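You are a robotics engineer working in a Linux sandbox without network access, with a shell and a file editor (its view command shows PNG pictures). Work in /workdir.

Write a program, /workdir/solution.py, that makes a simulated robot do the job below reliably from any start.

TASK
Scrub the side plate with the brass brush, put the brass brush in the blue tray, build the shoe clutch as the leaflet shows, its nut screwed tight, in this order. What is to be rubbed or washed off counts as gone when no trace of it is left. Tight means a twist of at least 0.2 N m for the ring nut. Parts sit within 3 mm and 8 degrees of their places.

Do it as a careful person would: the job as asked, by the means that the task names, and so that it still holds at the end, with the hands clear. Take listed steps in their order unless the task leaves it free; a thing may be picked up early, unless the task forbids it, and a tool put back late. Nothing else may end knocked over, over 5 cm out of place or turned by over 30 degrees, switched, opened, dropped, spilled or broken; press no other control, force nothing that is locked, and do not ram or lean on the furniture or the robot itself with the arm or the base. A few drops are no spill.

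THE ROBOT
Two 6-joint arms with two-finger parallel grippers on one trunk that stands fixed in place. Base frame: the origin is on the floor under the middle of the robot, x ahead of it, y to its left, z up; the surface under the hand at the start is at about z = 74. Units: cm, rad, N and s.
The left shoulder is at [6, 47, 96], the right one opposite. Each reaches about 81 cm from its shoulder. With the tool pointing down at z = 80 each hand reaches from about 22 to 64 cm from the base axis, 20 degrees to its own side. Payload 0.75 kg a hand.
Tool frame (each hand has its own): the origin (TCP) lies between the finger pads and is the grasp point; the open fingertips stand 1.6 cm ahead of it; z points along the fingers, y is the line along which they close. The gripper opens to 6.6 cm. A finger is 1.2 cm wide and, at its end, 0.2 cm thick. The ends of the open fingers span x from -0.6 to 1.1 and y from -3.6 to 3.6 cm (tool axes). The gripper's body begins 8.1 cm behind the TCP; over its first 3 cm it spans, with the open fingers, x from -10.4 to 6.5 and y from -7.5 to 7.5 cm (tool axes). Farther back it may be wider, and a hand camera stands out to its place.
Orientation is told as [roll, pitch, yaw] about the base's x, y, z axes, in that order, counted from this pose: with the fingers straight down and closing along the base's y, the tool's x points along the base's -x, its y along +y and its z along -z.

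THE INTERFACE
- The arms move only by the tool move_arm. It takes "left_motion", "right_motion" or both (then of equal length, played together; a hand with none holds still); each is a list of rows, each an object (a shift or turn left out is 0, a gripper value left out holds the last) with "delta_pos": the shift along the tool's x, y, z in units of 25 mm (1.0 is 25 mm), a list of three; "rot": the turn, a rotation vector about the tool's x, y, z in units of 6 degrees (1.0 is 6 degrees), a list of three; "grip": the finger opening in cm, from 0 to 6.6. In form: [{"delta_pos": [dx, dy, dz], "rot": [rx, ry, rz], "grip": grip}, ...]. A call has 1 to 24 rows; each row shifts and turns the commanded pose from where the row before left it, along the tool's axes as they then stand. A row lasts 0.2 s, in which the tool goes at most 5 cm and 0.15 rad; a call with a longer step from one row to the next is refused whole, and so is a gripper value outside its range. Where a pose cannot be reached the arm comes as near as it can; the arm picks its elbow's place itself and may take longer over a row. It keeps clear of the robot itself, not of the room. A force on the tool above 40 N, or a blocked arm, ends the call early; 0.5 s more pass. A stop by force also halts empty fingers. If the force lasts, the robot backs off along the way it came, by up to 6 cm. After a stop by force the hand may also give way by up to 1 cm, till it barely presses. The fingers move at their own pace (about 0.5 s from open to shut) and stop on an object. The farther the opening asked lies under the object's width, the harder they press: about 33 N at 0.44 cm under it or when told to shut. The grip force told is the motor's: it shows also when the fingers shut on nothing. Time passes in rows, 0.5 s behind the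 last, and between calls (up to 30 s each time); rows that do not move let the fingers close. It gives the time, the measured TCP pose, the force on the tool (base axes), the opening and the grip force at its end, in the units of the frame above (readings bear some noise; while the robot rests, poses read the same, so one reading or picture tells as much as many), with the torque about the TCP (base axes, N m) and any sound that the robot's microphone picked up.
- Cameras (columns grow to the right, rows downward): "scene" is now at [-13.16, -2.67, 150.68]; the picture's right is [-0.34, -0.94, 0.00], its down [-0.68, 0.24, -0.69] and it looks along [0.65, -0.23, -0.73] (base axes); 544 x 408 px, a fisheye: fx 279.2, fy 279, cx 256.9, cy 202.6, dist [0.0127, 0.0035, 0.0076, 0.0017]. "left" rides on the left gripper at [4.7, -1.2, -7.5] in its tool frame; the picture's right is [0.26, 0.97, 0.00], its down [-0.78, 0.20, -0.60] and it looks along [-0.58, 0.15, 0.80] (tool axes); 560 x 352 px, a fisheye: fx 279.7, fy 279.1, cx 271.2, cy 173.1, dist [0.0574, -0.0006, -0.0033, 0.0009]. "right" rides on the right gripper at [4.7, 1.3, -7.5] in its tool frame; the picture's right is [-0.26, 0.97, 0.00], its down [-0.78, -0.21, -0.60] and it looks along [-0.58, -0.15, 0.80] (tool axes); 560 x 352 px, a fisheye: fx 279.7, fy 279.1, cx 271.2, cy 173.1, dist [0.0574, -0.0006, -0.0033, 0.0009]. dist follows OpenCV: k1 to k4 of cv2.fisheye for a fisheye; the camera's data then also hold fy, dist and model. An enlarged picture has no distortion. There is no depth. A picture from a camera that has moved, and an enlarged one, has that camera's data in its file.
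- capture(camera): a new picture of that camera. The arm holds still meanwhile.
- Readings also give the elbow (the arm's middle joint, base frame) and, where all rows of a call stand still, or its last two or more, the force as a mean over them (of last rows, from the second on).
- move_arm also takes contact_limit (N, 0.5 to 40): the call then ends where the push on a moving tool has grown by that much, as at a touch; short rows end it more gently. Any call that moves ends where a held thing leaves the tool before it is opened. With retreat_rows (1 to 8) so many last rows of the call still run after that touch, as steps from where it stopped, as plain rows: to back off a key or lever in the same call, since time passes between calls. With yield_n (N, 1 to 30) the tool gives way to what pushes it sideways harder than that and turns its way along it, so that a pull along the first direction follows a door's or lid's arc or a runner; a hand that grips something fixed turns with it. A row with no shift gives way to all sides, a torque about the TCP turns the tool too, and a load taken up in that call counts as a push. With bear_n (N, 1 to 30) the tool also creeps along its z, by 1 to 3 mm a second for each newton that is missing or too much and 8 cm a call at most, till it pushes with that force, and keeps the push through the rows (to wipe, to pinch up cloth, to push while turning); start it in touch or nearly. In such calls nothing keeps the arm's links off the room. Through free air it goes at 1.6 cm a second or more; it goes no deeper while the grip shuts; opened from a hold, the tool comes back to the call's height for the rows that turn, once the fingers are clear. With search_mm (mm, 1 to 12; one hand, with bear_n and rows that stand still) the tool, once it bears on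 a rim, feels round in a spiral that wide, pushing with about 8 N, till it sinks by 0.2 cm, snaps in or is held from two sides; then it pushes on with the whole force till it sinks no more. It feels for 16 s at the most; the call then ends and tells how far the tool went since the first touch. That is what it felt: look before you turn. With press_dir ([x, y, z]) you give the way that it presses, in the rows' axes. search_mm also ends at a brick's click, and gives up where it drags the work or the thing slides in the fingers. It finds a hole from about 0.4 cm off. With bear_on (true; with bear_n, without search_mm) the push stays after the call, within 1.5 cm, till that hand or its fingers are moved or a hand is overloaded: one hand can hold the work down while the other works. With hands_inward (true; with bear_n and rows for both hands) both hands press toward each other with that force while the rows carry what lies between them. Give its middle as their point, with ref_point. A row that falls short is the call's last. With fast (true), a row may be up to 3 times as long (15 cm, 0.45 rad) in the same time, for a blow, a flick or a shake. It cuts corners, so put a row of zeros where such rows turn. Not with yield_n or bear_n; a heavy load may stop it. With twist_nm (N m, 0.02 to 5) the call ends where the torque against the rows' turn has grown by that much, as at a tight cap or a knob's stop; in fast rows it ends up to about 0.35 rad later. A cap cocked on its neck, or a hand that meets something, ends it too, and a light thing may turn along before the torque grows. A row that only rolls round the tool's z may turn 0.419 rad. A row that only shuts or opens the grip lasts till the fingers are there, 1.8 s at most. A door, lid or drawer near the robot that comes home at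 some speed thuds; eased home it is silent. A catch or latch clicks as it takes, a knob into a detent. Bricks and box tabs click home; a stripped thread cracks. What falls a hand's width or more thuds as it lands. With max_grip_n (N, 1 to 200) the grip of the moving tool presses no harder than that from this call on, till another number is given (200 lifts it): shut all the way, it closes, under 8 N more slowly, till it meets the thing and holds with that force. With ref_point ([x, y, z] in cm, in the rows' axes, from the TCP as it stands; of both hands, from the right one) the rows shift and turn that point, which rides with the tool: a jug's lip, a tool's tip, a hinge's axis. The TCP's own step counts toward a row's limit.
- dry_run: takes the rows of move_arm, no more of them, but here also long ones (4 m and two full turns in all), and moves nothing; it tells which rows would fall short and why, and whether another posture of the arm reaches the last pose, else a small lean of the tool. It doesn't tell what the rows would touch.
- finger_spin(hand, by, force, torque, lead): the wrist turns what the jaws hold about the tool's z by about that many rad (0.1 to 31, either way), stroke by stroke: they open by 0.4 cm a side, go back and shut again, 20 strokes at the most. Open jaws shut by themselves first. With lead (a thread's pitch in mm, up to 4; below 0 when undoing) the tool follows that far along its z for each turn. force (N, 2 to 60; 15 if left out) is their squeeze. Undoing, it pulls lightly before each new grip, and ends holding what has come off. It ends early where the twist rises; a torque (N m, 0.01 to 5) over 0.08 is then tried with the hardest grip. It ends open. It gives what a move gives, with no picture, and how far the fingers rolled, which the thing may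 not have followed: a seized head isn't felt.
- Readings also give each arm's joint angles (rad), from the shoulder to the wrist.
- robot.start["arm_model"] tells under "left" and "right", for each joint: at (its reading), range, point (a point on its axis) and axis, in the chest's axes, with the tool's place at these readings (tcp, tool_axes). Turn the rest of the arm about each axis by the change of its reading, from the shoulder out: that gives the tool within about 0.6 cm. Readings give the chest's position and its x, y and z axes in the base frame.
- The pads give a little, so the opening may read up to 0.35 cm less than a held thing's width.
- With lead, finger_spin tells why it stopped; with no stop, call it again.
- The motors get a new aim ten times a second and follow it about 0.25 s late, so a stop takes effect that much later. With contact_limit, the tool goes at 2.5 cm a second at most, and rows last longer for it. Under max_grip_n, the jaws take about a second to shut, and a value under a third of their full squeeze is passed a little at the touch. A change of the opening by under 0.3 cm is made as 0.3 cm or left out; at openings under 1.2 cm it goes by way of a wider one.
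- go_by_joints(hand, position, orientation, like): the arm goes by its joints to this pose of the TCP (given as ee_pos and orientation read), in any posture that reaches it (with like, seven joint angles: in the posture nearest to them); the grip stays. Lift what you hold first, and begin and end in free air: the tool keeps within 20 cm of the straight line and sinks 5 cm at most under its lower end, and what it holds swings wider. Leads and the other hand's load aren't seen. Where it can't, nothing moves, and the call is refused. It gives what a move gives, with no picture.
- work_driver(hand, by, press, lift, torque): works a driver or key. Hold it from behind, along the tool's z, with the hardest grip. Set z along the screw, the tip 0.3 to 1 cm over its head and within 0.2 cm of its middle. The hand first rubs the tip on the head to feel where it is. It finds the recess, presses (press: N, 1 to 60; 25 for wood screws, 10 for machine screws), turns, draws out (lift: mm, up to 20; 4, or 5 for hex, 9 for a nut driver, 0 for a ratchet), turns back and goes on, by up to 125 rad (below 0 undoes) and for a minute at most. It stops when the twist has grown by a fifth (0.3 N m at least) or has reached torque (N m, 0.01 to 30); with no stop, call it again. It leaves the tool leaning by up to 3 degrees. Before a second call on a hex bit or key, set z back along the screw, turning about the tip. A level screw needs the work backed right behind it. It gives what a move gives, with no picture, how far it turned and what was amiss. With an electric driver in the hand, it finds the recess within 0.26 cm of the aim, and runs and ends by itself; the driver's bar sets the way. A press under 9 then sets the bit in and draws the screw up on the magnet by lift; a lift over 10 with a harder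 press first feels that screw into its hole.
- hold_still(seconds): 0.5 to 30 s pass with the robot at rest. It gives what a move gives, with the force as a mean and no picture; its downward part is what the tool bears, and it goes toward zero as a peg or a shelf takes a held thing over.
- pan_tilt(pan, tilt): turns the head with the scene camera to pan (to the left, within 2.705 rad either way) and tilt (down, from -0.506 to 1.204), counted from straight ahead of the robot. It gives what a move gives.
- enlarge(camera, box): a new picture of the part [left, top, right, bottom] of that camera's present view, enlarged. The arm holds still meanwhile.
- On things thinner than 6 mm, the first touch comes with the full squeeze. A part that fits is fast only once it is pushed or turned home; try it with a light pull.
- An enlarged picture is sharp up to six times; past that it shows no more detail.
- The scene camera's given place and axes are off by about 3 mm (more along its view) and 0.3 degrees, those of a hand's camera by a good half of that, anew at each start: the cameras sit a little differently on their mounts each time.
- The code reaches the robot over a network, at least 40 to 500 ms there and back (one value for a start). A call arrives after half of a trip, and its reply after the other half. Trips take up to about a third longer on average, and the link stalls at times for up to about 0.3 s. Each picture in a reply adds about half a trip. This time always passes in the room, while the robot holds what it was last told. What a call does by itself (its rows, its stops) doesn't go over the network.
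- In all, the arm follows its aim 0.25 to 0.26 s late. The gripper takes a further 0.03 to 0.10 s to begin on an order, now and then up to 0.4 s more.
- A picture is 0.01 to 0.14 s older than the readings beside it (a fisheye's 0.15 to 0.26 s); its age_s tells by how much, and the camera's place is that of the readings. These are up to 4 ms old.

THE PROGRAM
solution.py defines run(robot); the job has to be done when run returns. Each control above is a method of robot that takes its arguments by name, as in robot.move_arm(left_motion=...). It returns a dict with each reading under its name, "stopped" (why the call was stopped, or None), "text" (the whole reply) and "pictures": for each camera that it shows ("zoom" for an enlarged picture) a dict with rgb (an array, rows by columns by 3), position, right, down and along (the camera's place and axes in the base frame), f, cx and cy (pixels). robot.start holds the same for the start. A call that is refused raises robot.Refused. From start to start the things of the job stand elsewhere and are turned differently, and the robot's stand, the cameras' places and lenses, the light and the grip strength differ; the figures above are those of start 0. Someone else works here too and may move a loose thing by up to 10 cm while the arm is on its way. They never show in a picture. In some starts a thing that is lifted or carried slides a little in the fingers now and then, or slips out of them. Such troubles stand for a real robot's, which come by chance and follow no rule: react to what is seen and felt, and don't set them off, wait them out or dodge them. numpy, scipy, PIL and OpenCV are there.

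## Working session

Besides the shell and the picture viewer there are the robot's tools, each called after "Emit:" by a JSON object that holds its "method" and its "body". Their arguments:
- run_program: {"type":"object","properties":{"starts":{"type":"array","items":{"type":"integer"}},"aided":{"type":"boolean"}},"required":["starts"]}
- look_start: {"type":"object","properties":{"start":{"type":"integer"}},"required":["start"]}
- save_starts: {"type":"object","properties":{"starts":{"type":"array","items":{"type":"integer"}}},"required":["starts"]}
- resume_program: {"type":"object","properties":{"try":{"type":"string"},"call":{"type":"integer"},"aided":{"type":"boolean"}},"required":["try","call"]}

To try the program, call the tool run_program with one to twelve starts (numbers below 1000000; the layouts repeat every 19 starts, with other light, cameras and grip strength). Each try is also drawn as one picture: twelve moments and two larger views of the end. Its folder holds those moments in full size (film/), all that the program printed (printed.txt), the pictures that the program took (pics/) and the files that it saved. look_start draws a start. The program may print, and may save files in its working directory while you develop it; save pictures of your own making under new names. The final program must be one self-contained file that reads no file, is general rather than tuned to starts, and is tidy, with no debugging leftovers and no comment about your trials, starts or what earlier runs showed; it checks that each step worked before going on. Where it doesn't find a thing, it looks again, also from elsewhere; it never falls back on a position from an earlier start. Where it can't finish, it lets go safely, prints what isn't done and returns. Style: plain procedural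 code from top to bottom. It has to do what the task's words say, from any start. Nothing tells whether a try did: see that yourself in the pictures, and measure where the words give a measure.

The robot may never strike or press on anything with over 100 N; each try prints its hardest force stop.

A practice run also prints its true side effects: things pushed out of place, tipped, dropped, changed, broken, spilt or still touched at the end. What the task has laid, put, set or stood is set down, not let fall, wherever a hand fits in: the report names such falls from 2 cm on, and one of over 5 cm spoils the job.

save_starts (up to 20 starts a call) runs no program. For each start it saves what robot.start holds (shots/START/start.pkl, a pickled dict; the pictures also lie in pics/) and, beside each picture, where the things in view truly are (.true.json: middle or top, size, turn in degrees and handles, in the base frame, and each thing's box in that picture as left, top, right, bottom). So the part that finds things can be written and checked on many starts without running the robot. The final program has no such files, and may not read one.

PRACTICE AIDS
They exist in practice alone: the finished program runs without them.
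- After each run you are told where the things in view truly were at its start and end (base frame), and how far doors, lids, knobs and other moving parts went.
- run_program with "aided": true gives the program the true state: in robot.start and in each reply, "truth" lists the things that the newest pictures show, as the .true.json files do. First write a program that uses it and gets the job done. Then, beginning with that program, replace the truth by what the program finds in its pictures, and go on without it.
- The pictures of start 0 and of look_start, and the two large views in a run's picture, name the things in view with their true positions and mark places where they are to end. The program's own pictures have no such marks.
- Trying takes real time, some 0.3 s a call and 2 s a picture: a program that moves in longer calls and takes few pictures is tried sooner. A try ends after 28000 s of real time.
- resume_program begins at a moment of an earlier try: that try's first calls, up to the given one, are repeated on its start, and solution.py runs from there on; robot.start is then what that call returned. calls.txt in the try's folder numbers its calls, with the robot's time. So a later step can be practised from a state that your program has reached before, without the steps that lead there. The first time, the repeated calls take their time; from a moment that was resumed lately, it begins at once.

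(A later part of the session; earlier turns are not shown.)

```bash
cd /workdir && cat src/f_plan.py
```

```text
# ---------------------------------------------------------------- choosing grasps and ways
# A grasp is the tool's pose in the thing's frame, the width between the pads, and a cost.

TIP = np.array([0.28, 0.0, 1.66])  # the middle between the fingertips, in the tool's frame
STAND_OFF = 4.5
BRISTLES = np.array([6.35, 0.0, 0.0])
chance = np.random.default_rng(0)


def finger_points(opening):
    """Points on the two fingers, in the tool's frame."""
    points = []
    for back in (0, 0.5, 1.1, 1.8, 2.5, 3.1, 3.7, 4.3, 4.9, 5.7, 6.6):
        xs = np.linspace(-0.205 - 0.36 * back, 0.757 + 0.21 * back, 3 + int(0.7 * back))
        points += [(x, opening / 2 + min(0.29 + 0.42 * back, 2.8), TIP[2] - back) for x in xs]
        points += [(x, opening / 2 + 0.02 + 0.096 * back, TIP[2] - back) for x in xs[[0, -1]]]
    return np.array([points, np.array(points) * [1, -1, 1]])


def body_points():
    """Points on the gripper's body, its camera and its camera bracket."""
    boxes = [((-3, 3, 4), (-7.5, 7.5, 8), (-11, -8.1, 2)), ((-10.4, -4.8, 4), (-2.6, 2.6, 3), (-13, -8.1, 2)),
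             ((4.3, 6.5, 2), (-2.6, 2.6, 3), (-11, -8.1, 2)), ((3.6, 5.6, 2), (-2.4, 2.4, 3), (-6.9, -6.9, 1)),
             ((-3.2, 2.6, 3), (-6.3, 6.3, 6), (-6.3, -6.3, 1)), ((-3.5, 3.5, 2), (-4, 4, 2), (-20, -14, 3))]
    return np.vstack([list(itertools.product(*(np.linspace(*span) for span in box))) for box in boxes])


BODY = body_points()
PAD_CORNERS = [(-1.5, 0, -2), (-0.205, 0, 1.66), (0.757, 0, 1.66), (1.51, 0, -2)]
PAD = np.vstack([line(a, b, 0.05)[:, :3] for a, b in zip(PAD_CORNERS, PAD_CORNERS[1:])])


def placed(poses, points):
    """The same points in each of a stack of poses."""
    return np.einsum("nij,kj->nki", poses[:, :3, :3], points) + poses[:, None, :3, 3]


def hand_gaps(tools, opening, things):
    """For each tool pose, the least gap between the things and the fingers, and the body."""
    fingers = gap_to(things, placed(tools, finger_points(opening).reshape(-1, 3))).min(1)
    return fingers, gap_to(things, placed(tools, BODY)).min(1)


def pinches(point, closing, width, pitches, cost=0.0):
    """Grasps from above with the pads on either side of a point, swung about the closing line by the pitches."""
    for pitch, flip in itertools.product(rad(pitches), (1, -1)):
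        z = turn(pitch * closing) @ -UP
        axes = np.c_[np.cross(flip * closing, z), flip * closing, z]
        tip = point + 0.6 * np.sin(pitch) * np.cross(UP, closing)
        yield frame(tip - axes @ TIP, axes), width, cost + 0.25 * np.sin(pitch) ** 2 + 0.1 * (axes[2, 0] > 0.1)


def wall_pinches(angle, inner, outer, top, depth, lean, pitches, cost=0.0):
    """Grasps across a curved wall, so deep below its top, with the hand leaning outward to clear the shaft.

    The inner pad bears on the wall with both its edges, so the wall centres itself on that chord."""
    outward, ahead = polar(1, angle), polar(1, angle + 90)
    for pose, _, total in pinches(O, outward, 0, pitches, cost):
        pad = apply(pose, PAD)
        rise = top - depth - pad[:, 2].min()
        span = pad[pad[:, 2] + rise < top] @ ahead
        chord = np.sqrt(inner ** 2 - np.ptp(span) ** 2 / 4)
        pose = shifted(pose, (chord + outer) / 2 * outward - (span.min() + span.max()) / 2 * ahead + rise * UP)
        yield turned_about(pose, polar(chord, angle, top), rad(lean) * ahead), round(outer - chord, 1), total


def when_turned(way, grasps):
    """Grasps that are told for a thing turned that way, in the thing's own frame."""
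    return [(frame(axes=way.T) @ pose, width, cost) for pose, width, cost in grasps]


def grasp_table(groups, dip=0.0):
    """With a dip, the fingertips go so much farther down before they shut, to bear on what the thing lies on."""
    poses, widths, costs = zip(*itertools.chain(*groups))
    return dict(pose=np.array(poses), width=np.array(widths), cost=np.array(costs), dip=np.full(len(costs), dip))


def some(grasps, which):
    return {key: values[which] for key, values in grasps.items()}


def both_ways(*pitches):
    return sorted({sign * pitch for pitch in pitches for sign in (1, -1)})


def plate_grasps(lean):
    """The thin plate stays between the pads only if they are upright and not swung far. They go beside a pin."""
    return grasp_table(wall_pinches(a, 1.87, 4.8, 0.2, 0.62, lean, both_ways(pitch), abs(pitch - 28) / 14)
                       for a in range(0, 360, 4) if a % 120 > 92 for pitch in (24, 28, 32, 37, 42))


PLATE_LEAN, PLATE_TIP = 2, 10  # the plate is tipped to go on, so that the inner finger clears the shaft
ELBOW_BEND = {"drum": 0.35, "plate": -0.1}
SWINGS = both_ways(0, 12, 24, 33, 40, 47, 54)
ALL_ROUND = SWINGS + both_ways(60, 120, 130, 140, 150, 165, 180)
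ACROSS = polar(1, 90)
GRASPS = {
    "shoe": grasp_table(wall_pinches(a, 2.443, 4.895, SHOE_HEIGHT, 0.75, 5, SWINGS, abs(a - 38) / 150) for a in range(20, 66, 9)),
    "plate": dict(plate_grasps(PLATE_LEAN), pose_at_goal=plate_grasps(PLATE_LEAN + PLATE_TIP)["pose"]),
    "drum": grasp_table(pinches(3.45 * UP, polar(1, a), 4.0, SWINGS + both_ways(60)) for a in range(0, 180, 10)),
    "nut": grasp_table(pinches(0.62 * UP, polar(1, a), 2.81, ALL_ROUND) for a in range(0, 180, 10)),
    "brush": grasp_table([pinches([-5.5, 0, 2.0], ACROSS, 1.6, SWINGS, 0.1), pinches([-2, 0, 2.0], ACROSS, 1.6, SWINGS),
                          pinches(BRISTLES + 1.15 * UP, ACROSS, 1.3, SWINGS, 0.25)]),
}
SCRUBBING_GRASP = some(grasp_table([pinches(BRISTLES + 1.15 * UP, ACROSS, 1.3, [-5])]), [0])
FLAT_PLATE_GRASPS = grasp_table([wall_pinches(a, 1.87, 4.8, 0.2, 0.02, 0, SWINGS) for a in range(0, 360, 20)], 0.6)
GRASPS_WHEN_FALLEN = {
    "brush": grasp_table(when_turned(way, pinches(way @ [x, 0, 2.2] - 0.25 * UP, ACROSS, 1.7, SWINGS))
                         for way in WAYS_TO_LIE["brush"][1:] for x in (-5.5, -2)),
    "shoe": grasp_table([when_turned(OVERTURNED, wall_pinches(-a, 2.443, 4.895, 0, 0.7, 0, SWINGS)) for a in (15, 38, 65)]
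                        + [when_turned(way, pinches(way @ polar(3.6, a, 0.75), ACROSS, 1.5, SWINGS))
                           for way in WAYS_TO_LIE["shoe"][2:] for a in (0, 12, 65, 78)]),
}


def opening_for(width):
    return min(OPEN, width + 1.5)


def reach_ease(hand, name, tools, rise):
    """1 where the arm has room to spare at these poses, above and behind them; below 0 where it has none."""
    rooms = [joint_room(hand, poses, ELBOW_BEND.get(name, 0))
             for poses in (tools, raised_by(tools, rise), backed_off(tools, STAND_OFF))]
    return np.where(tools[..., 2, 2] < -0.45, np.minimum(np.min(rooms, 0) / 0.25, 1), -9)


def grasp_ease(hand, name, poses, grasps, rise=2.0, play=None):
    """As reach_ease, for grasps of a thing at these poses, counting also the room around the hand.

    A pose of the tool that has been tried in vain counts for less."""
    tools = poses @ grasps["pose"]
    ease = reach_ease(hand, name, tools, rise)
    for width in np.unique(grasps["width"]):
        which = np.flatnonzero((ease > -0.3) & (grasps["width"] == width))
        if len(which):
            things = things_near(tools[which, :3, 3].mean(0), 20 + np.ptp(tools[which, :3, 3], axis=0).max(), but=[name])
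            opening = opening_for(width) if play is None else width + play
            fingers, body = hand_gaps(tools[which], opening, things)
            behind = hand_gaps(backed_off(tools[which], 2.0), opening, things)[0]
            ease[which] = np.min([ease[which], (np.minimum(fingers, behind) - 0.03) / 0.22, (body - 0.3) / 1.2], 0)
    for tried in arms[hand]["tried"]:
        change = inverse(tried) @ tools
        ease[(ease > 0) & (norm(change[:, :3, 3], axis=1) < 2.5) & (np.trace(change, axis1=1, axis2=2) > 3.85)] *= 0.65
    return ease


def goal_options(name, goals, grasps, rise, hands):
    """For each hand, the ease of each grasp at the goal that suits it best, and that goal's number."""
    options, grasps = {}, dict(grasps, pose=grasps.get("pose_at_goal", grasps["pose"]))
    for hand in hands:
        eases = np.array([reach_ease(hand, name, goal @ grasps["pose"], rise) for goal in goals])
        for k in range(len(goals)):
            worthwhile = (eases[k] > -0.3) & (eases[k] >= np.sort(eases, 0)[-min(3, len(goals))])
            eases[k, ~worthwhile] = -9
            eases[k, worthwhile] = grasp_ease(hand, name, goals[k], some(grasps, worthwhile), rise, 0.15)
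        options[hand] = (eases.max(0), eases.argmax(0))
    return options


def free_spots(name):
    """Upright poses of a thing on the board or on the table to its left, well clear of the other things.

    The plate can be taken well only from its posts."""
    thing = world[name][0]
    if thing is PLATE:
        return np.array([pose_of("board") @ frame(PLATE_STAND, rot_z(rad(yaw))) for yaw in range(0, 360, 15)])
    lying = rot_y(rad(-5.5)) if thing is BRUSH else UPRIGHT
    lift = -apply(frame(axes=lying), thing["skin"] - thing["middle"])[:, 2].min()
    others = things_near(O, np.inf, but=[name, "board"]) + [(dict(BOARD, boxes=BOARD["boxes"][2:]), pose_of("board"))]
    found = []
    for low, high, z in (((-15, -25), (15, 25), 0.0), ((-21, 27.5), (1, 41), TABLE_Z - BOARD_Z)):
        spots = np.array([posed_at(thing, np.array([x, y, z + lift]), rot_z(rad(yaw)) @ lying)
                          for x in np.arange(low[0] + 2, high[0], 2.5) for y in np.arange(low[1] + 3, high[1], 2.5)
                          for yaw in range(0, 360, 90 if thing["period"] == 0 else 15)])
        points = placed(spots, thing["skin"][::1 + len(thing["skin"]) // 40])
        inside = ((points[..., :2] > low) & (points[..., :2] < high)).all((1, 2))
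        points[..., 2] = 1.2
        found += list(pose_of("board") @ spots[inside][gap_to(others, apply(pose_of("board"), points[inside])).min(1) > 1.8])
    return np.array(found)


def plan_move(name, goals, final_grasps, rise, hands=HANDS, detours=2):
    """The next move that brings a thing to one of the goals, by way of free spots if need be.

    Gives (merit, hand, grasp, pose to bring it to, whether that is a goal)."""
    finals = goal_options(name, goals, final_grasps, rise, hands)
    plans = [(-9, None, None, None, False)]
    for hand, (ease, goal) in finals.items():
        usable = np.flatnonzero(ease > -0.3)
        grasps = some(final_grasps, usable)
        both = np.minimum(ease[usable], grasp_ease(hand, name, pose_of(name), grasps))
        merits = np.where(both > 0, both + 0.45, 3 * both) - grasps["cost"]
        plans += [(merits[k], hand, some(grasps, k), goals[goal[usable[k]]], True) for k in np.argsort(-merits)[:1]]
    if max(plan[0] for plan in plans) < (0.0 if name == "plate" else 0.95):
        plans += plans_by_spot(name, finals, final_grasps, detours)
    return max(plans, key=lambda plan: plan[0])


def plans_by_spot(name, finals, final_grasps, detours):
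    """Moves that set a thing down where one of the final grasps can take it."""
    spots, grasps = free_spots(name), FLAT_PLATE_GRASPS if name == "plate" else GRASPS[world[name][0]["name"]]

    def best_few(hand, table, ease):
        return [(hand, table, k, ease[k]) for k in np.argsort(table["cost"] - ease)[:24] if ease[k] > -0.2]

    def best_at_spots(options):
        merits = np.array([np.minimum(ease, reach_ease(hand, name, spots @ table["pose"][k], 2.0)) - table["cost"][k]
                           for hand, table, k, ease in options])
        return merits.max(0), [options[k] for k in merits.argmax(0)]

    def merit_at(spot, hand, table, k, ease):
        return min(ease, grasp_ease(hand, name, spot, some(table, [k]))[0]) - table["cost"][k]

    firsts = [o for hand in HANDS for o in best_few(hand, grasps, grasp_ease(hand, name, pose_of(name), grasps))]
    seconds = [o for hand, (ease, _) in finals.items() for o in best_few(hand, final_grasps, ease)]
    if not (firsts and seconds and len(spots)):
        return []
    (first_merit, first), (second_merit, second) = best_at_spots(firsts), best_at_spots(seconds)
    way = 0.002 * norm(spots[:, :3, 3] - pose_of(name)[:3, 3], axis=1)
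    plans = []
    for s in np.argsort(way - np.minimum(first_merit, second_merit) - 0.2 * (first_merit + second_merit))[:60]:
        merits, (hand, table, k, _) = (merit_at(spots[s], *first[s]), merit_at(spots[s], *second[s])), first[s]
        plans.append((0.8 * min(merits) + 0.2 * max(merits) - way[s], hand, some(table, k), spots[s], False))
    if detours > 1 and max(plan[0] for plan in plans) < 0.3:
        good = [s for s in np.argsort(-second_merit)[:300:10] if merit_at(spots[s], *second[s]) > 0.4]
        if good:
            merit, hand, grasp, spot, _ = plan_move(name, spots[good], grasps, 2.0, HANDS, 1)
            plans.append((min(merit, 1) - 0.4, hand, grasp, spot, False))
    return plans


def plan_hand_over(name, goals, final_grasps, rise, hands):
    """How one hand can take a thing that has fallen over and hold it out for the other to take the right way.

    Gives (merit, (giver, its grasp, the pose to hold the thing in, the taker's grasp), the goal for that or None)."""
    thing, plans = world[name][0], [(-9, None, None)]
    fallen, plain = GRASPS_WHEN_FALLEN[thing["name"]], GRASPS[thing["name"]]
    points = apply(pose_of("board"), chance.uniform([-14, -14, 9], [-3, 14, 18], (4000, 3)))
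    poses = np.array([posed_at(thing, *pair) for pair in zip(points, Rotation.from_quat(chance.normal(size=(4000, 4))).as_matrix())])
    things, finals = things_near(O, np.inf, but=[name]), goal_options(name, goals, final_grasps, rise, hands)

    def holding_ease(hand, grasp):
        tools = poses @ grasp["pose"]
        room = np.minimum(joint_room(hand, tools), joint_room(hand, backed_off(tools, 6)))
        own_side = 0.25 - np.sign(SHOULDERS[hand][1]) * tools[:, 1, 2]
        return np.min([room / 0.3, own_side / 0.6, (0.4 - tools[:, 2, 2]) / 0.6, np.ones(len(tools))], 0)

    def best_few(table, merits, aims):
        return [(merits[k], some(table, k), aims[k]) for k in np.argsort(-merits)[:16] if merits[k] > -0.3]

    for giver, taker in (HANDS, HANDS[::-1]):
        takes = best_few(plain, 0.6 - plain["cost"], [None] * len(plain["cost"]))
        if taker in finals:
            takes += best_few(final_grasps, finals[taker][0] + 0.2 - final_grasps["cost"], np.array(goals)[finals[taker][1]])
        eases = [holding_ease(taker, take) for _, take, _ in takes]
        for first, give, _ in best_few(fallen, grasp_ease(giver, name, pose_of(name), fallen) - fallen["cost"], fallen["cost"]):
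            giving = holding_ease(giver, give) - 0.02 * (points[:, 2] - BOARD_Z)
            for (second, take, goal), ease in zip(takes, eases):
                tools = np.array([backed_off(take["pose"], distance) for distance in (0, 2, 5)])
                fingers, body = hand_gaps(tools, opening_for(take["width"]), [(hand_shape(give["width"] + 1), give["pose"])])
                apart = min(fingers.min() / 0.5, (body.min() - 0.8) / 1.5, 1)
                for s in np.argsort(-np.minimum(giving, ease))[:4 * int(apart > 0)]:
                    clear = min(gaps.min() for gaps in hand_gaps(poses[s] @ np.array([give["pose"], *tools]), 4, things)) / 3
                    merits = (first, second, apart, giving[s], ease[s], min(clear, 1))
                    plans.append((0.7 * min(merits) + 0.3 * np.mean(merits), (giver, give, poses[s], take), goal))
    return max(plans, key=lambda plan: plan[0])


def raised(hand, pose, z):
    """The pose lifted to height z, and drawn toward the shoulder as far as the arm needs."""
    if z <= pose[2, 3]:
        return pose
    pose = raised_by(pose, z - pose[2, 3])
    for _ in range(20):
        if joints_for(hand, as_read(hand, pose))[2] < 0.75:
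            pose = shifted(pose, polar(-0.5, np.degrees(bearing(hand, pose[:3, 3]))))
    return pose


def hand_points(hand, opening=None):
    """Points on the hand and on its load, in the tool's frame."""
    arm = arms[hand]
    load = [apply(arm["in_hand"], world[arm["holds"]][0]["skin"])] if arm["holds"] else []
    return np.vstack([BODY, *finger_points(opening or arm["width"]), *load])


def travel(robot, hand, goal, opening=None):
    """Go to a true pose by the lowest way that keeps the hand and its load clear of everything."""
    start, points = tool_pose(hand), hand_points(hand, opening)
    things, best = things_near(O, np.inf, but=[arms[hand]["holds"]]) + [hand_as_thing(other(hand))], (-np.inf, None)
    for back, z in itertools.product((0, 9), (0, 83, 87, 91, 95, 100)):
        ends = [backed_off(end, back) if joint_room(hand, backed_off(end, back)) > 0 else end for end in (start, goal)]
        corners = [start, *(raised(hand, end, z) for end in ends), goal]
        path = [pose for a, b in zip(corners, corners[1:]) if not np.allclose(a, b) for pose in by_joints(hand, a, b)] or [goal]
        poses = np.array([start] + [between(a, b, share) for a, b in zip([start] + path, path) for share in (0.33, 0.67, 1)])
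        gaps = gap_to(things, placed(poses, points)).min(1)
        wanted = np.minimum(*(gaps[end] + 0.25 * norm(poses[:, :3, 3] - poses[end, :3, 3], axis=1) for end in (0, -1)))
        spare = (gaps - np.minimum(wanted, 2.5)).min()
        best = max(best, (spare - 0.005 * z - 0.02 * back, path), key=lambda way: way[0])
        if spare > -0.3:
            break
    move(robot, hand, best[1], opening)


def is_parked(hand):
    return norm(tool_pose(hand)[:3, 3] - park_pose(hand)[:3, 3]) < 4


def park(robot, hand):
    if not is_parked(hand):
        travel(robot, hand, park_pose(hand))
```

```bash
cd /workdir && cat src/g_hands.py src/h_scrub.py
```

```text
# ---------------------------------------------------------------- looking, taking and putting down

CLEAR_ENOUGH = {"shoe": 0.55, "nut": 0.5, "plate": 0.45, "drum": 0.45, "holder": 0.42, "brush": 0.42, "tray": 0.35}


def hand_mask(picture, clouds):
    mask = np.zeros(picture["rgb"].shape[:2], np.uint8)
    for points in clouds:
        cv2.fillConvexPoly(mask, cv2.convexHull(np.round(project(picture, points)).astype(np.int32)), 1)
    return cv2.dilate(mask, np.ones((9, 9)))


def hand_picture(robot, hand, point, radius):
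    arm, tool = arms[hand], tool_pose(hand)
    picture = zoom(robot, hand, seen_from(arm["lens"], tool @ arm["mount"]), point, radius)
    picture["mask"] = hand_mask(picture, apply(tool, finger_points(arm["width"])))
    return picture


def orange_only(picture):
    """A picture that shows nothing but the outline of what is orange."""
    red, blue = tints(picture)
    level = 40 + 160 * np.clip((red - 0.32) / 0.16, 0, 1) * np.clip((-blue - 0.12) / 0.15, 0, 1)
    return dict({key: value for key, value in picture.items() if isinstance(key, str)}, rgb=np.dstack([level] * 3))


def see_thing(picture, hand, name, reach):
    """Where a thing that lies within reach of its expected place appears in a hand's picture."""
    (thing, pose), middle = world[name], middle_of(name)
    others = things_near(middle, thing["radius"], but=[name, "board", "surroundings"]) + [hand_as_thing(other(hand))]
    nearer = unit(picture["position"] - middle) * min(reach / 2, 1.2)
    best = fit(picture, thing, [shifted(pose, k * nearer) for k in ((-1, 0, 1) if reach > 1 else (0,))], reach, others)
    if best[1] < 0.6 or thing is BRUSH and reach > 1:
        turns = [O, *np.eye(3) * rad(6), *np.eye(3) * rad(-6)]
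        guesses = [shifted(turned_about(pose, middle, vector), k * nearer) for vector in turns for k in (-1, 0, 1)]
        fits = [best, fit(picture, thing, guesses, reach + 1.2, others, keep=6)]
        if thing is BRUSH:
            outline, _ = fit(orange_only(picture), thing, guesses, reach + 1.2, others, keep=6)
            fits.append(refine(picture, thing, outline, others, (4, 3, 2, 2), (0.5, 0.05)))
        best = max(fits, key=lambda found: found[1] - 0.05 * abs(apply(found[0], thing["middle"]) - middle)[2])
    if best[1] < CLEAR_ENOUGH[thing["name"]]:
        raise Failed(f"the {name} is not where it was seen")
    return best[0]


def see_load(picture, hand):
    """Find how the held thing lies in the hand; it may have slid, or swung about the pads."""
    check_load(hand)
    arm = arms[hand]
    thing, view = world[arm["holds"]][0], seen_from(picture, arm["mount"])
    slack = (0.3, 0.1, 0.3, 0.02, 0.25, 0.03) if thing is BRUSH else (0.4, 0.2, 0.4, 0.1, 0.25, 0.15)
    best = fit(view, thing, [arm["in_hand"]], 0.4, (), slack)
    if best[1] < 0.6:
        guesses = [turned_about(arm["in_hand"], TIP, rad([0, swing, spin]))
                   for swing in range(-36, 37, 9) for spin in ((0,) if thing is BRUSH else (-10, 0, 10))]
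        best = max(best, fit(view, thing, guesses, 1.0, (), slack, 5), key=lambda found: found[1] - 0.05 * (found is not best))
    if best[1] < 0.35:
        raise Failed(f"the {arm['holds']} is not clear to see in the {hand} hand")
    arm["in_hand"] = best[0]
    carry_along(hand)


def look_at_load(robot, hand):
    name = arms[hand]["holds"]
    point = (middle_of(name) + apply(tool_pose(hand), TIP)) / 2
    see_load(hand_picture(robot, hand, point, world[name][0]["radius"] + 1.5), hand)


def look_at(robot, hand, fixture, reach=0.4):
    """Find where the hand truly is by a thing that stands still, and how its load lies in it."""
    load = arms[hand]["holds"]
    picture = hand_picture(robot, hand, (middle_of(fixture) + middle_of(load or fixture)) / 2, 9)
    if load:
        see_load(picture, hand)
    correct_hand(hand, pose_of(fixture) @ inverse(see_thing(picture, hand, fixture, reach)) @ tool_pose(hand))


def viewpoint(hand, tool):
    """A pose drawn back along the camera's line of sight till the hand and its load are well clear."""
    away, points = unit(0.35 * UP - (tool @ arms[hand]["mount"])[:3, 2]), hand_points(hand)
    things = things_near(tool[:3, 3], 25, but=[arms[hand]["holds"]])
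    poses = [shifted(tool, distance * away) for distance in range(3, 13)]
    return next((pose for pose in poses if gap_to(things, apply(pose, points)).min() > 2), poses[-1])


def go(robot, hand, tool, opening=None):
    move(robot, hand, straight(tool_pose(hand), tool), opening)


def load_to(hand, pose):
    """The tool pose that brings the load to a pose, if the arm can get there."""
    tool = pose @ inverse(arms[hand]["in_hand"])
    if joint_room(hand, tool) < -0.1:
        raise Failed(f"the {arms[hand]['holds']} lies so in the hand that its place is out of reach")
    return tool


def close_on(robot, hand, name, grasp):
    """Bring the fingers around a thing by sight, and shut them on it."""
    arm, thing = arms[hand], world[name][0]

    def look(reach):
        point = (middle_of(name) + apply(pose_of(name) @ grasp["pose"], TIP)) / 2
        seen = see_thing(hand_picture(robot, hand, point, thing["radius"] + reach + 1), hand, name, reach)
        if hand_with(name):
            correct_hand(hand, pose_of(name) @ inverse(seen) @ tool_pose(hand))
        else:
            too_high = apply(seen, thing["middle"])[2] - middle_of(name)[2]
            if abs(too_high - arm["offset"][2]) > 2.2:
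                raise Failed(f"the {name} is not where it was seen")
            world[name] = (thing, raised_by(seen, -too_high))
            correct_hand(hand, raised_by(tool_pose(hand), -too_high))
        return pose_of(name) @ grasp["pose"]

    arm["tried"].append(pose_of(name) @ grasp["pose"])
    travel(robot, hand, backed_off(pose_of(name) @ grasp["pose"], STAND_OFF), opening_for(grasp["width"]))
    go(robot, hand, backed_off(look(2.5), 2.2))
    tool = look(0.7)
    for _ in range(3):
        follow(robot, hand, straight(tool_pose(hand), tool))
        tool = look(0.5)
        beside, above = norm((tool_pose(hand) - tool)[:2, 3]), (tool_pose(hand) - tool)[2, 3]
        if beside < 0.3 and -0.25 < above < 0.1:
            break
    if norm((tool_pose(hand) - tool)[:3, 3]) > 0.9:
        raise Failed(f"the fingers do not get around the {name}")
    in_hand, expected = inverse(tool_pose(hand)) @ pose_of(name), inverse(grasp["pose"])
    if grasp["dip"]:
        follow(robot, hand, straight(tool_pose(hand), shifted(tool, -grasp["dip"] * pose_of(name)[:3, 2]), 0.3))
    set_grip(robot, hand, 0)
    if not -0.7 < arm["width"] - grasp["width"] < 0.4:
        raise Failed(f"the fingers shut to {arm['width']:.1f} cm on the {name}")
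    arm.update(holds=name, taken_at=tool, in_hand=shifted(expected, (in_hand - expected)[:3, 3] * [1, 0, 1]))


def lift_clear(robot, hand):
    """Lift the load straight up, and off the pins or the shaft if it is on them."""
    thing, pose = world[arms[hand]["holds"]]
    rise, tool = 4.0 if thing is DRUM else 2.5, tool_pose(hand)
    if norm((pose - pose_of("holder"))[:2, 3]) < 2.5:
        top = pose_of("holder")[2, 3] + (PIN_TOP if thing is SHOE else SHAFT_TOP)
        rise = max(1.0, top + rise / 2 - apply(pose, thing["skin"])[:, 2].min())
    move(robot, hand, [raised_by(tool, height) for height in (0.2, 0.5, *np.linspace(0.9, rise, int(rise / 0.8) + 1))])


def take(robot, hand, name, grasp):
    park(robot, other(hand))
    close_on(robot, hand, name, grasp)
    lift_clear(robot, hand)
    look_at_load(robot, hand)


def let_go(robot, hand, play=1.4):
    """Open the fingers by so much and draw them back."""
    arm = arms[hand]
    arm["holds"] = None
    set_grip(robot, hand, arm["width"] + play)
    away = [raised_by(backed_off(tool_pose(hand), back), 0.5) for back in (3.5, 2.0, 0.5)]
    follow(robot, hand, straight(tool_pose(hand), next((pose for pose in away if joint_room(hand, pose) > -0.1), away[-1])))


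def put_down(robot, hand, pose):
    """Set the load down in a pose, aiming lower till the soft arm shows that it rests."""
    arm = arms[hand]
    travel(robot, hand, raised_by(pose, 2.5) @ inverse(arm["in_hand"]))
    with contextlib.suppress(Failed):
        look_at_load(robot, hand)
    go(robot, hand, raised_by(pose, 1.2) @ inverse(arm["in_hand"]))
    for depth in (0.5, 1.1):
        aim = raised_by(pose, -depth) @ inverse(arm["in_hand"])
        if not follow(robot, hand, straight(tool_pose(hand), aim, 0.5)) or (tool_pose(hand) - aim)[2, 3] > 0.25:
            break
    check_load(hand)
    world[arm["holds"]] = (world[arm["holds"]][0], pose)
    let_go(robot, hand)


def set_aside(robot, hand):
    """Put the load upright on a free spot, or else back where it was taken."""
    arm, name = arms[hand], arms[hand]["holds"]
    spots, grasp = free_spots(name), grasp_table([[(inverse(arm["in_hand"]), arm["width"], 0.0)]])
    way = 0.01 * norm(spots[:, :3, 3] - (pose_of(name)[:3, 3] + apply(pose_of("board"), [-8, 0, 0])) / 2, axis=1)
    best = np.argsort(way - reach_ease(hand, name, spots @ grasp["pose"][0], 3.0))[:60]
    merit, spot = max((grasp_ease(hand, name, spots[s], grasp)[0] - way[s], s) for s in best)
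    back = brought_to_rest(world[name][0], arm["taken_at"] @ arm["in_hand"], -UP, things_near(O, np.inf, but=[name]))
    put_down(robot, hand, spots[spot] if merit > -0.5 else back)


def free_hand(robot, hand):
    """After a trouble, set down what a hand still holds, or else open it and draw it back."""
    for _ in range(3):
        if arms[hand]["holds"] and not has_lost_load(hand):
            with contextlib.suppress(Failed):
                lift_clear(robot, hand)
                return set_aside(robot, hand)
    if arms[hand]["holds"] or not is_parked(hand):
        let_go(robot, hand, 0.8)


def hand_over(robot, name, giver, give, pose, take_grasp):
    """Pass a thing from hand to hand in the air. Gives the hand that has it."""
    take(robot, giver, name, give)
    travel(robot, giver, load_to(giver, pose))
    look_at_load(robot, giver)
    close_on(robot, other(giver), name, take_grasp)
    let_go(robot, giver)
    park(robot, giver)
    look_at_load(robot, other(giver))
    return other(giver)


def aim_camera(robot, hand, point, pitch, distance):
    """Bring an empty hand to where its camera looks at a point from that far."""
    tool = frame(axes=tool_axes(bearing(hand, point), pitch))
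    camera = tool @ arms[hand]["mount"]
    tool = shifted(tool, point - distance * camera[:3, 2] - camera[:3, 3])
    travel(robot, hand, raised(hand, tool, max(90, tool[2, 3] + 0.1)), OPEN)


def look_from_hand(robot, hand, point):
    """Look over the bench from above with a hand's camera, for what the head cannot see."""
    park(robot, other(hand))
    aim_camera(robot, hand, point, rad(5), 36)
    view = (lambda place, radius: hand_picture(robot, hand, place, radius)), []
    overview = view[0](point, 40)
    with contextlib.suppress(Failed):
        correct_hand(hand, pose_of("holder") @ inverse(see_thing(overview, hand, "holder", 3.5)) @ tool_pose(hand))
        overview = seen_from(overview, tool_pose(hand) @ arms[hand]["mount"])
    return view, overview


def search_for(robot, name):
    """If the survey has missed a thing, look again: on the holder, where it was last, and from the hands."""
    if not missing([name]):
        return
    view = head_view(robot)
    find_on_holder(view, name)
    centres = [middle_of("holder") + UP] + ([apply(last_seen[name], LOOSE[name]["middle"])] if name in last_seen else [])
    for centre in centres:
        if missing([name]) and name != "brush":
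            centre[2] = BOARD_Z + (5 if norm((centre - middle_of("holder"))[:2]) < 5 else 1)
            find_at(view, [name], [centre] + [centre + polar(3.5, a) for a in range(0, 360, 60)])
    for (x, y), hand in itertools.product(((9, 0), (9, 20), (-8, 12)), HANDS):
        if missing([name]):
            side = np.sign(SHOULDERS[hand][1])
            find_loose(*look_from_hand(robot, hand, apply(pose_of("board"), [x, side * y, 1])))
    if missing([name]):
        raise Failed(f"the {name} is nowhere to be seen")


def fetch(robot, name, goals, grasps, rise, hands=HANDS):
    """Get a thing into a hand that can bring it to one of the goals. Gives that hand and goal."""
    for _ in range(4):
        merit, hand, grasp, pose, is_goal = plan_move(name, goals, grasps, rise, hands)
        if merit < -0.1 and world[name][0]["name"] in GRASPS_WHEN_FALLEN:
            other_merit, moves, goal = plan_hand_over(name, goals, grasps, rise, hands)
            if other_merit > max(merit, -0.3):
                hand = hand_over(robot, name, *moves)
                if goal is not None:
                    return hand, goal
                set_aside(robot, hand)
                continue
        if merit < -0.7:
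            raise Failed(f"no hand can take the {name} where it is to go")
        take(robot, hand, name, grasp)
        if is_goal:
            arms[hand]["tried"].append(pose @ grasp["pose"])
            return hand, pose
        put_down(robot, hand, pose)
    raise Failed(f"the {name} was set down and taken again to no avail")


# ---------------------------------------------------------------- scrubbing

SECTORS = np.arange(30, 390, 60)
scrubbing = dict(owed=np.full(len(SECTORS), 2), radii=[4.0, 3.9, 3.5, 4.2, 3.7, 4.0, 3.4], rust_tint=None)
done = set()


def brush_on_plate(azimuth, yaw, rise, side=0.0):
    """The bristles on the plate's ring at an azimuth; with the same yaw, the handle lies across the centre."""
    axes = rot_z(rad(yaw))
    point = pose_of("plate")[:3, 3] + polar(scrubbing["radii"][0], azimuth, 0.2 + rise) + polar(side, azimuth + 90)
    return frame(point - axes @ BRISTLES, axes)


def plate_face(robot):
    """Points of the plate's face as the head sees them, with their tint (red against blue) and brightness in %."""
    picture = zoom(robot, "scene", head["lens"], middle_of("plate"), 7)
    pose, quality = fit(picture, PLATE, spun(PLATE, pose_of("plate")), 1.5, (), (0.5, 0.5, 0.1, 0.02, 0.02, 0.1))
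    if quality < CLEAR_ENOUGH["plate"] or lean_of(pose) > rad(5):
        raise Failed("the plate does not lie as it did")
    world["plate"] = (PLATE, pose)
    grid = np.array(list(itertools.product(np.arange(-4.6, 4.7, 0.1), np.arange(-4.6, 4.7, 0.1), [0.2])))
    from_holes = norm(grid[:, None, :2] - np.array(HOLES["plate"])[:, :2], axis=2).min(1)
    points = apply(pose, grid[(np.abs(norm(grid, axis=1) - 3.35) < 1.15) & (from_holes > 0.8)])
    logs = 100 * np.log(cv2.GaussianBlur(picture["rgb"].astype(np.float32), (0, 0), 2.5) + 1)
    colours = sample(logs, project(picture, points)[None])[0]
    return points - pose[:3, 3], colours[:, 0] - colours[:, 2], colours.mean(1)


def rusty_sectors(robot):
    """Which sectors of the plate show rust: browner than bare steel, or darker than their surroundings."""
    points, tint, brightness = plate_face(robot)
    x, y = points[:, :2].T
    terms, keep = np.c_[np.ones(len(x)), x, y, x * x, x * y, y * y], np.ones(len(x), bool)
    for _ in range(4):
        shade = brightness - terms @ np.linalg.lstsq(terms[keep], brightness[keep], rcond=None)[0]
        keep = shade > -2
    rusty = (tint > min(scrubbing["rust_tint"] - 15, np.percentile(tint, 10) + 3)) | (shade < -4)
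    off = np.abs(wrap(np.degrees(np.arctan2(y, x))[rusty] - SECTORS[:, None], 360))
    return (off < 36).sum(1) >= 15


def scrub_sector(robot, hand, azimuth, yaw):
    """Feel for the plate with the bristles and rub to and fro along its ring."""
    def tool(rise, side=0.0):
        return brush_on_plate(azimuth, yaw, rise, side) @ inverse(arms[hand]["in_hand"])

    move(robot, hand, by_joints(hand, tool_pose(hand), tool(1.2)))
    look_at(robot, hand, "plate", 0.8)
    for depth in (0.45, 0.85, 1.25):
        follow(robot, hand, straight(tool_pose(hand), tool(-depth), 0.6))
        touch = (tool_pose(hand) - tool(0))[2, 3]
        if touch + depth > 0.3:
            break
    check_load(hand)
    rubbed = follow(robot, hand, [tool(touch - 0.4, side) for side in 2.4 * np.sin(np.pi / 3 * np.arange(1, 25))])
    check_load(hand)
    go(robot, hand, raised_by(tool_pose(hand), 1.5))
    return rubbed


def scrub_plate(robot):
    """Scrub sector by sector, round after round, till each has had a further pass after it looked clean."""
    for name in ("plate", "brush"):
        search_for(robot, name)
    if lean_of(pose_of("plate")) > rad(5):
        return put_down(robot, *fetch(robot, "plate", free_spots("plate"), FLAT_PLATE_GRASPS, 3.0))
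    if scrubbing["rust_tint"] is None:
        scrubbing["rust_tint"] = np.median(plate_face(robot)[1])
    goals = [brush_on_plate(a, a, 0.5) for a in range(0, 360, 30)]
    hand, _ = fetch(robot, "brush", goals, SCRUBBING_GRASP, 3.0, [min(HANDS, key=lambda h: norm(SHOULDERS[h] - middle_of("plate")))])
    owed, radii = scrubbing["owed"], scrubbing["radii"]

    def tool(azimuth, yaw, rise):
        return brush_on_plate(azimuth, yaw, rise) @ inverse(arms[hand]["in_hand"])

    neutral = min(range(0, 360, 3), key=lambda a: abs(joints_for(hand, as_read(hand, tool(a, a, 0)))[5]))
    angles = wrap(SECTORS - neutral, 360)
    while owed.any() and len(radii) > 1:
        for count, k in enumerate([k for k in np.argsort(angles) if owed[k]]):
            azimuth, yaw = neutral + angles[k], neutral + np.clip(angles[k], -158, 158)
            if not count:
                travel(robot, hand, tool(azimuth, yaw, 3.0))
                look_at(robot, hand, "plate", 2.5)
            owed[k] -= scrub_sector(robot, hand, azimuth, yaw)
        travel(robot, hand, shifted(tool(neutral, neutral, 5.0), [-4, 16 * np.sign(SHOULDERS[hand][1]), 0]))
        owed[rusty_sectors(robot)] = 2
        radii.pop(0)
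    done.add("scrubbing")


def brush_is_in_tray():
    """Whether the brush was laid in the tray and has not been seen elsewhere since."""
    if "brush laid" not in done or "brush" not in world:
        return "brush laid" in done
    x, y, z = apply(inverse(pose_of("tray")) @ pose_of("brush"), [(-8.5, 0, 1.7), (8.5, 0, 1.7)]).T
    return not hand_with("brush") and np.abs(x).max() < 11 and np.abs(y).max() < 3.6 and z.max() < 4


def stow_brush(robot):
    search_for(robot, "brush")
    goals = [pose_of("tray") @ frame((0, 0, 0.45), rot_z(rad(a)) @ rot_y(rad(-3))) for a in (0, 180)]
    hand = hand_with("brush")
    if hand:
        goal = max(goals, key=lambda goal: joint_room(hand, goal @ inverse(arms[hand]["in_hand"])))
    else:
        hand, goal = fetch(robot, "brush", goals, GRASPS["brush"], 4.0)
    travel(robot, hand, load_to(hand, raised_by(goal, 4)))
    look_at(robot, hand, "tray", 2.0)
    put_down(robot, hand, goal)
    done.add("brush laid")
```

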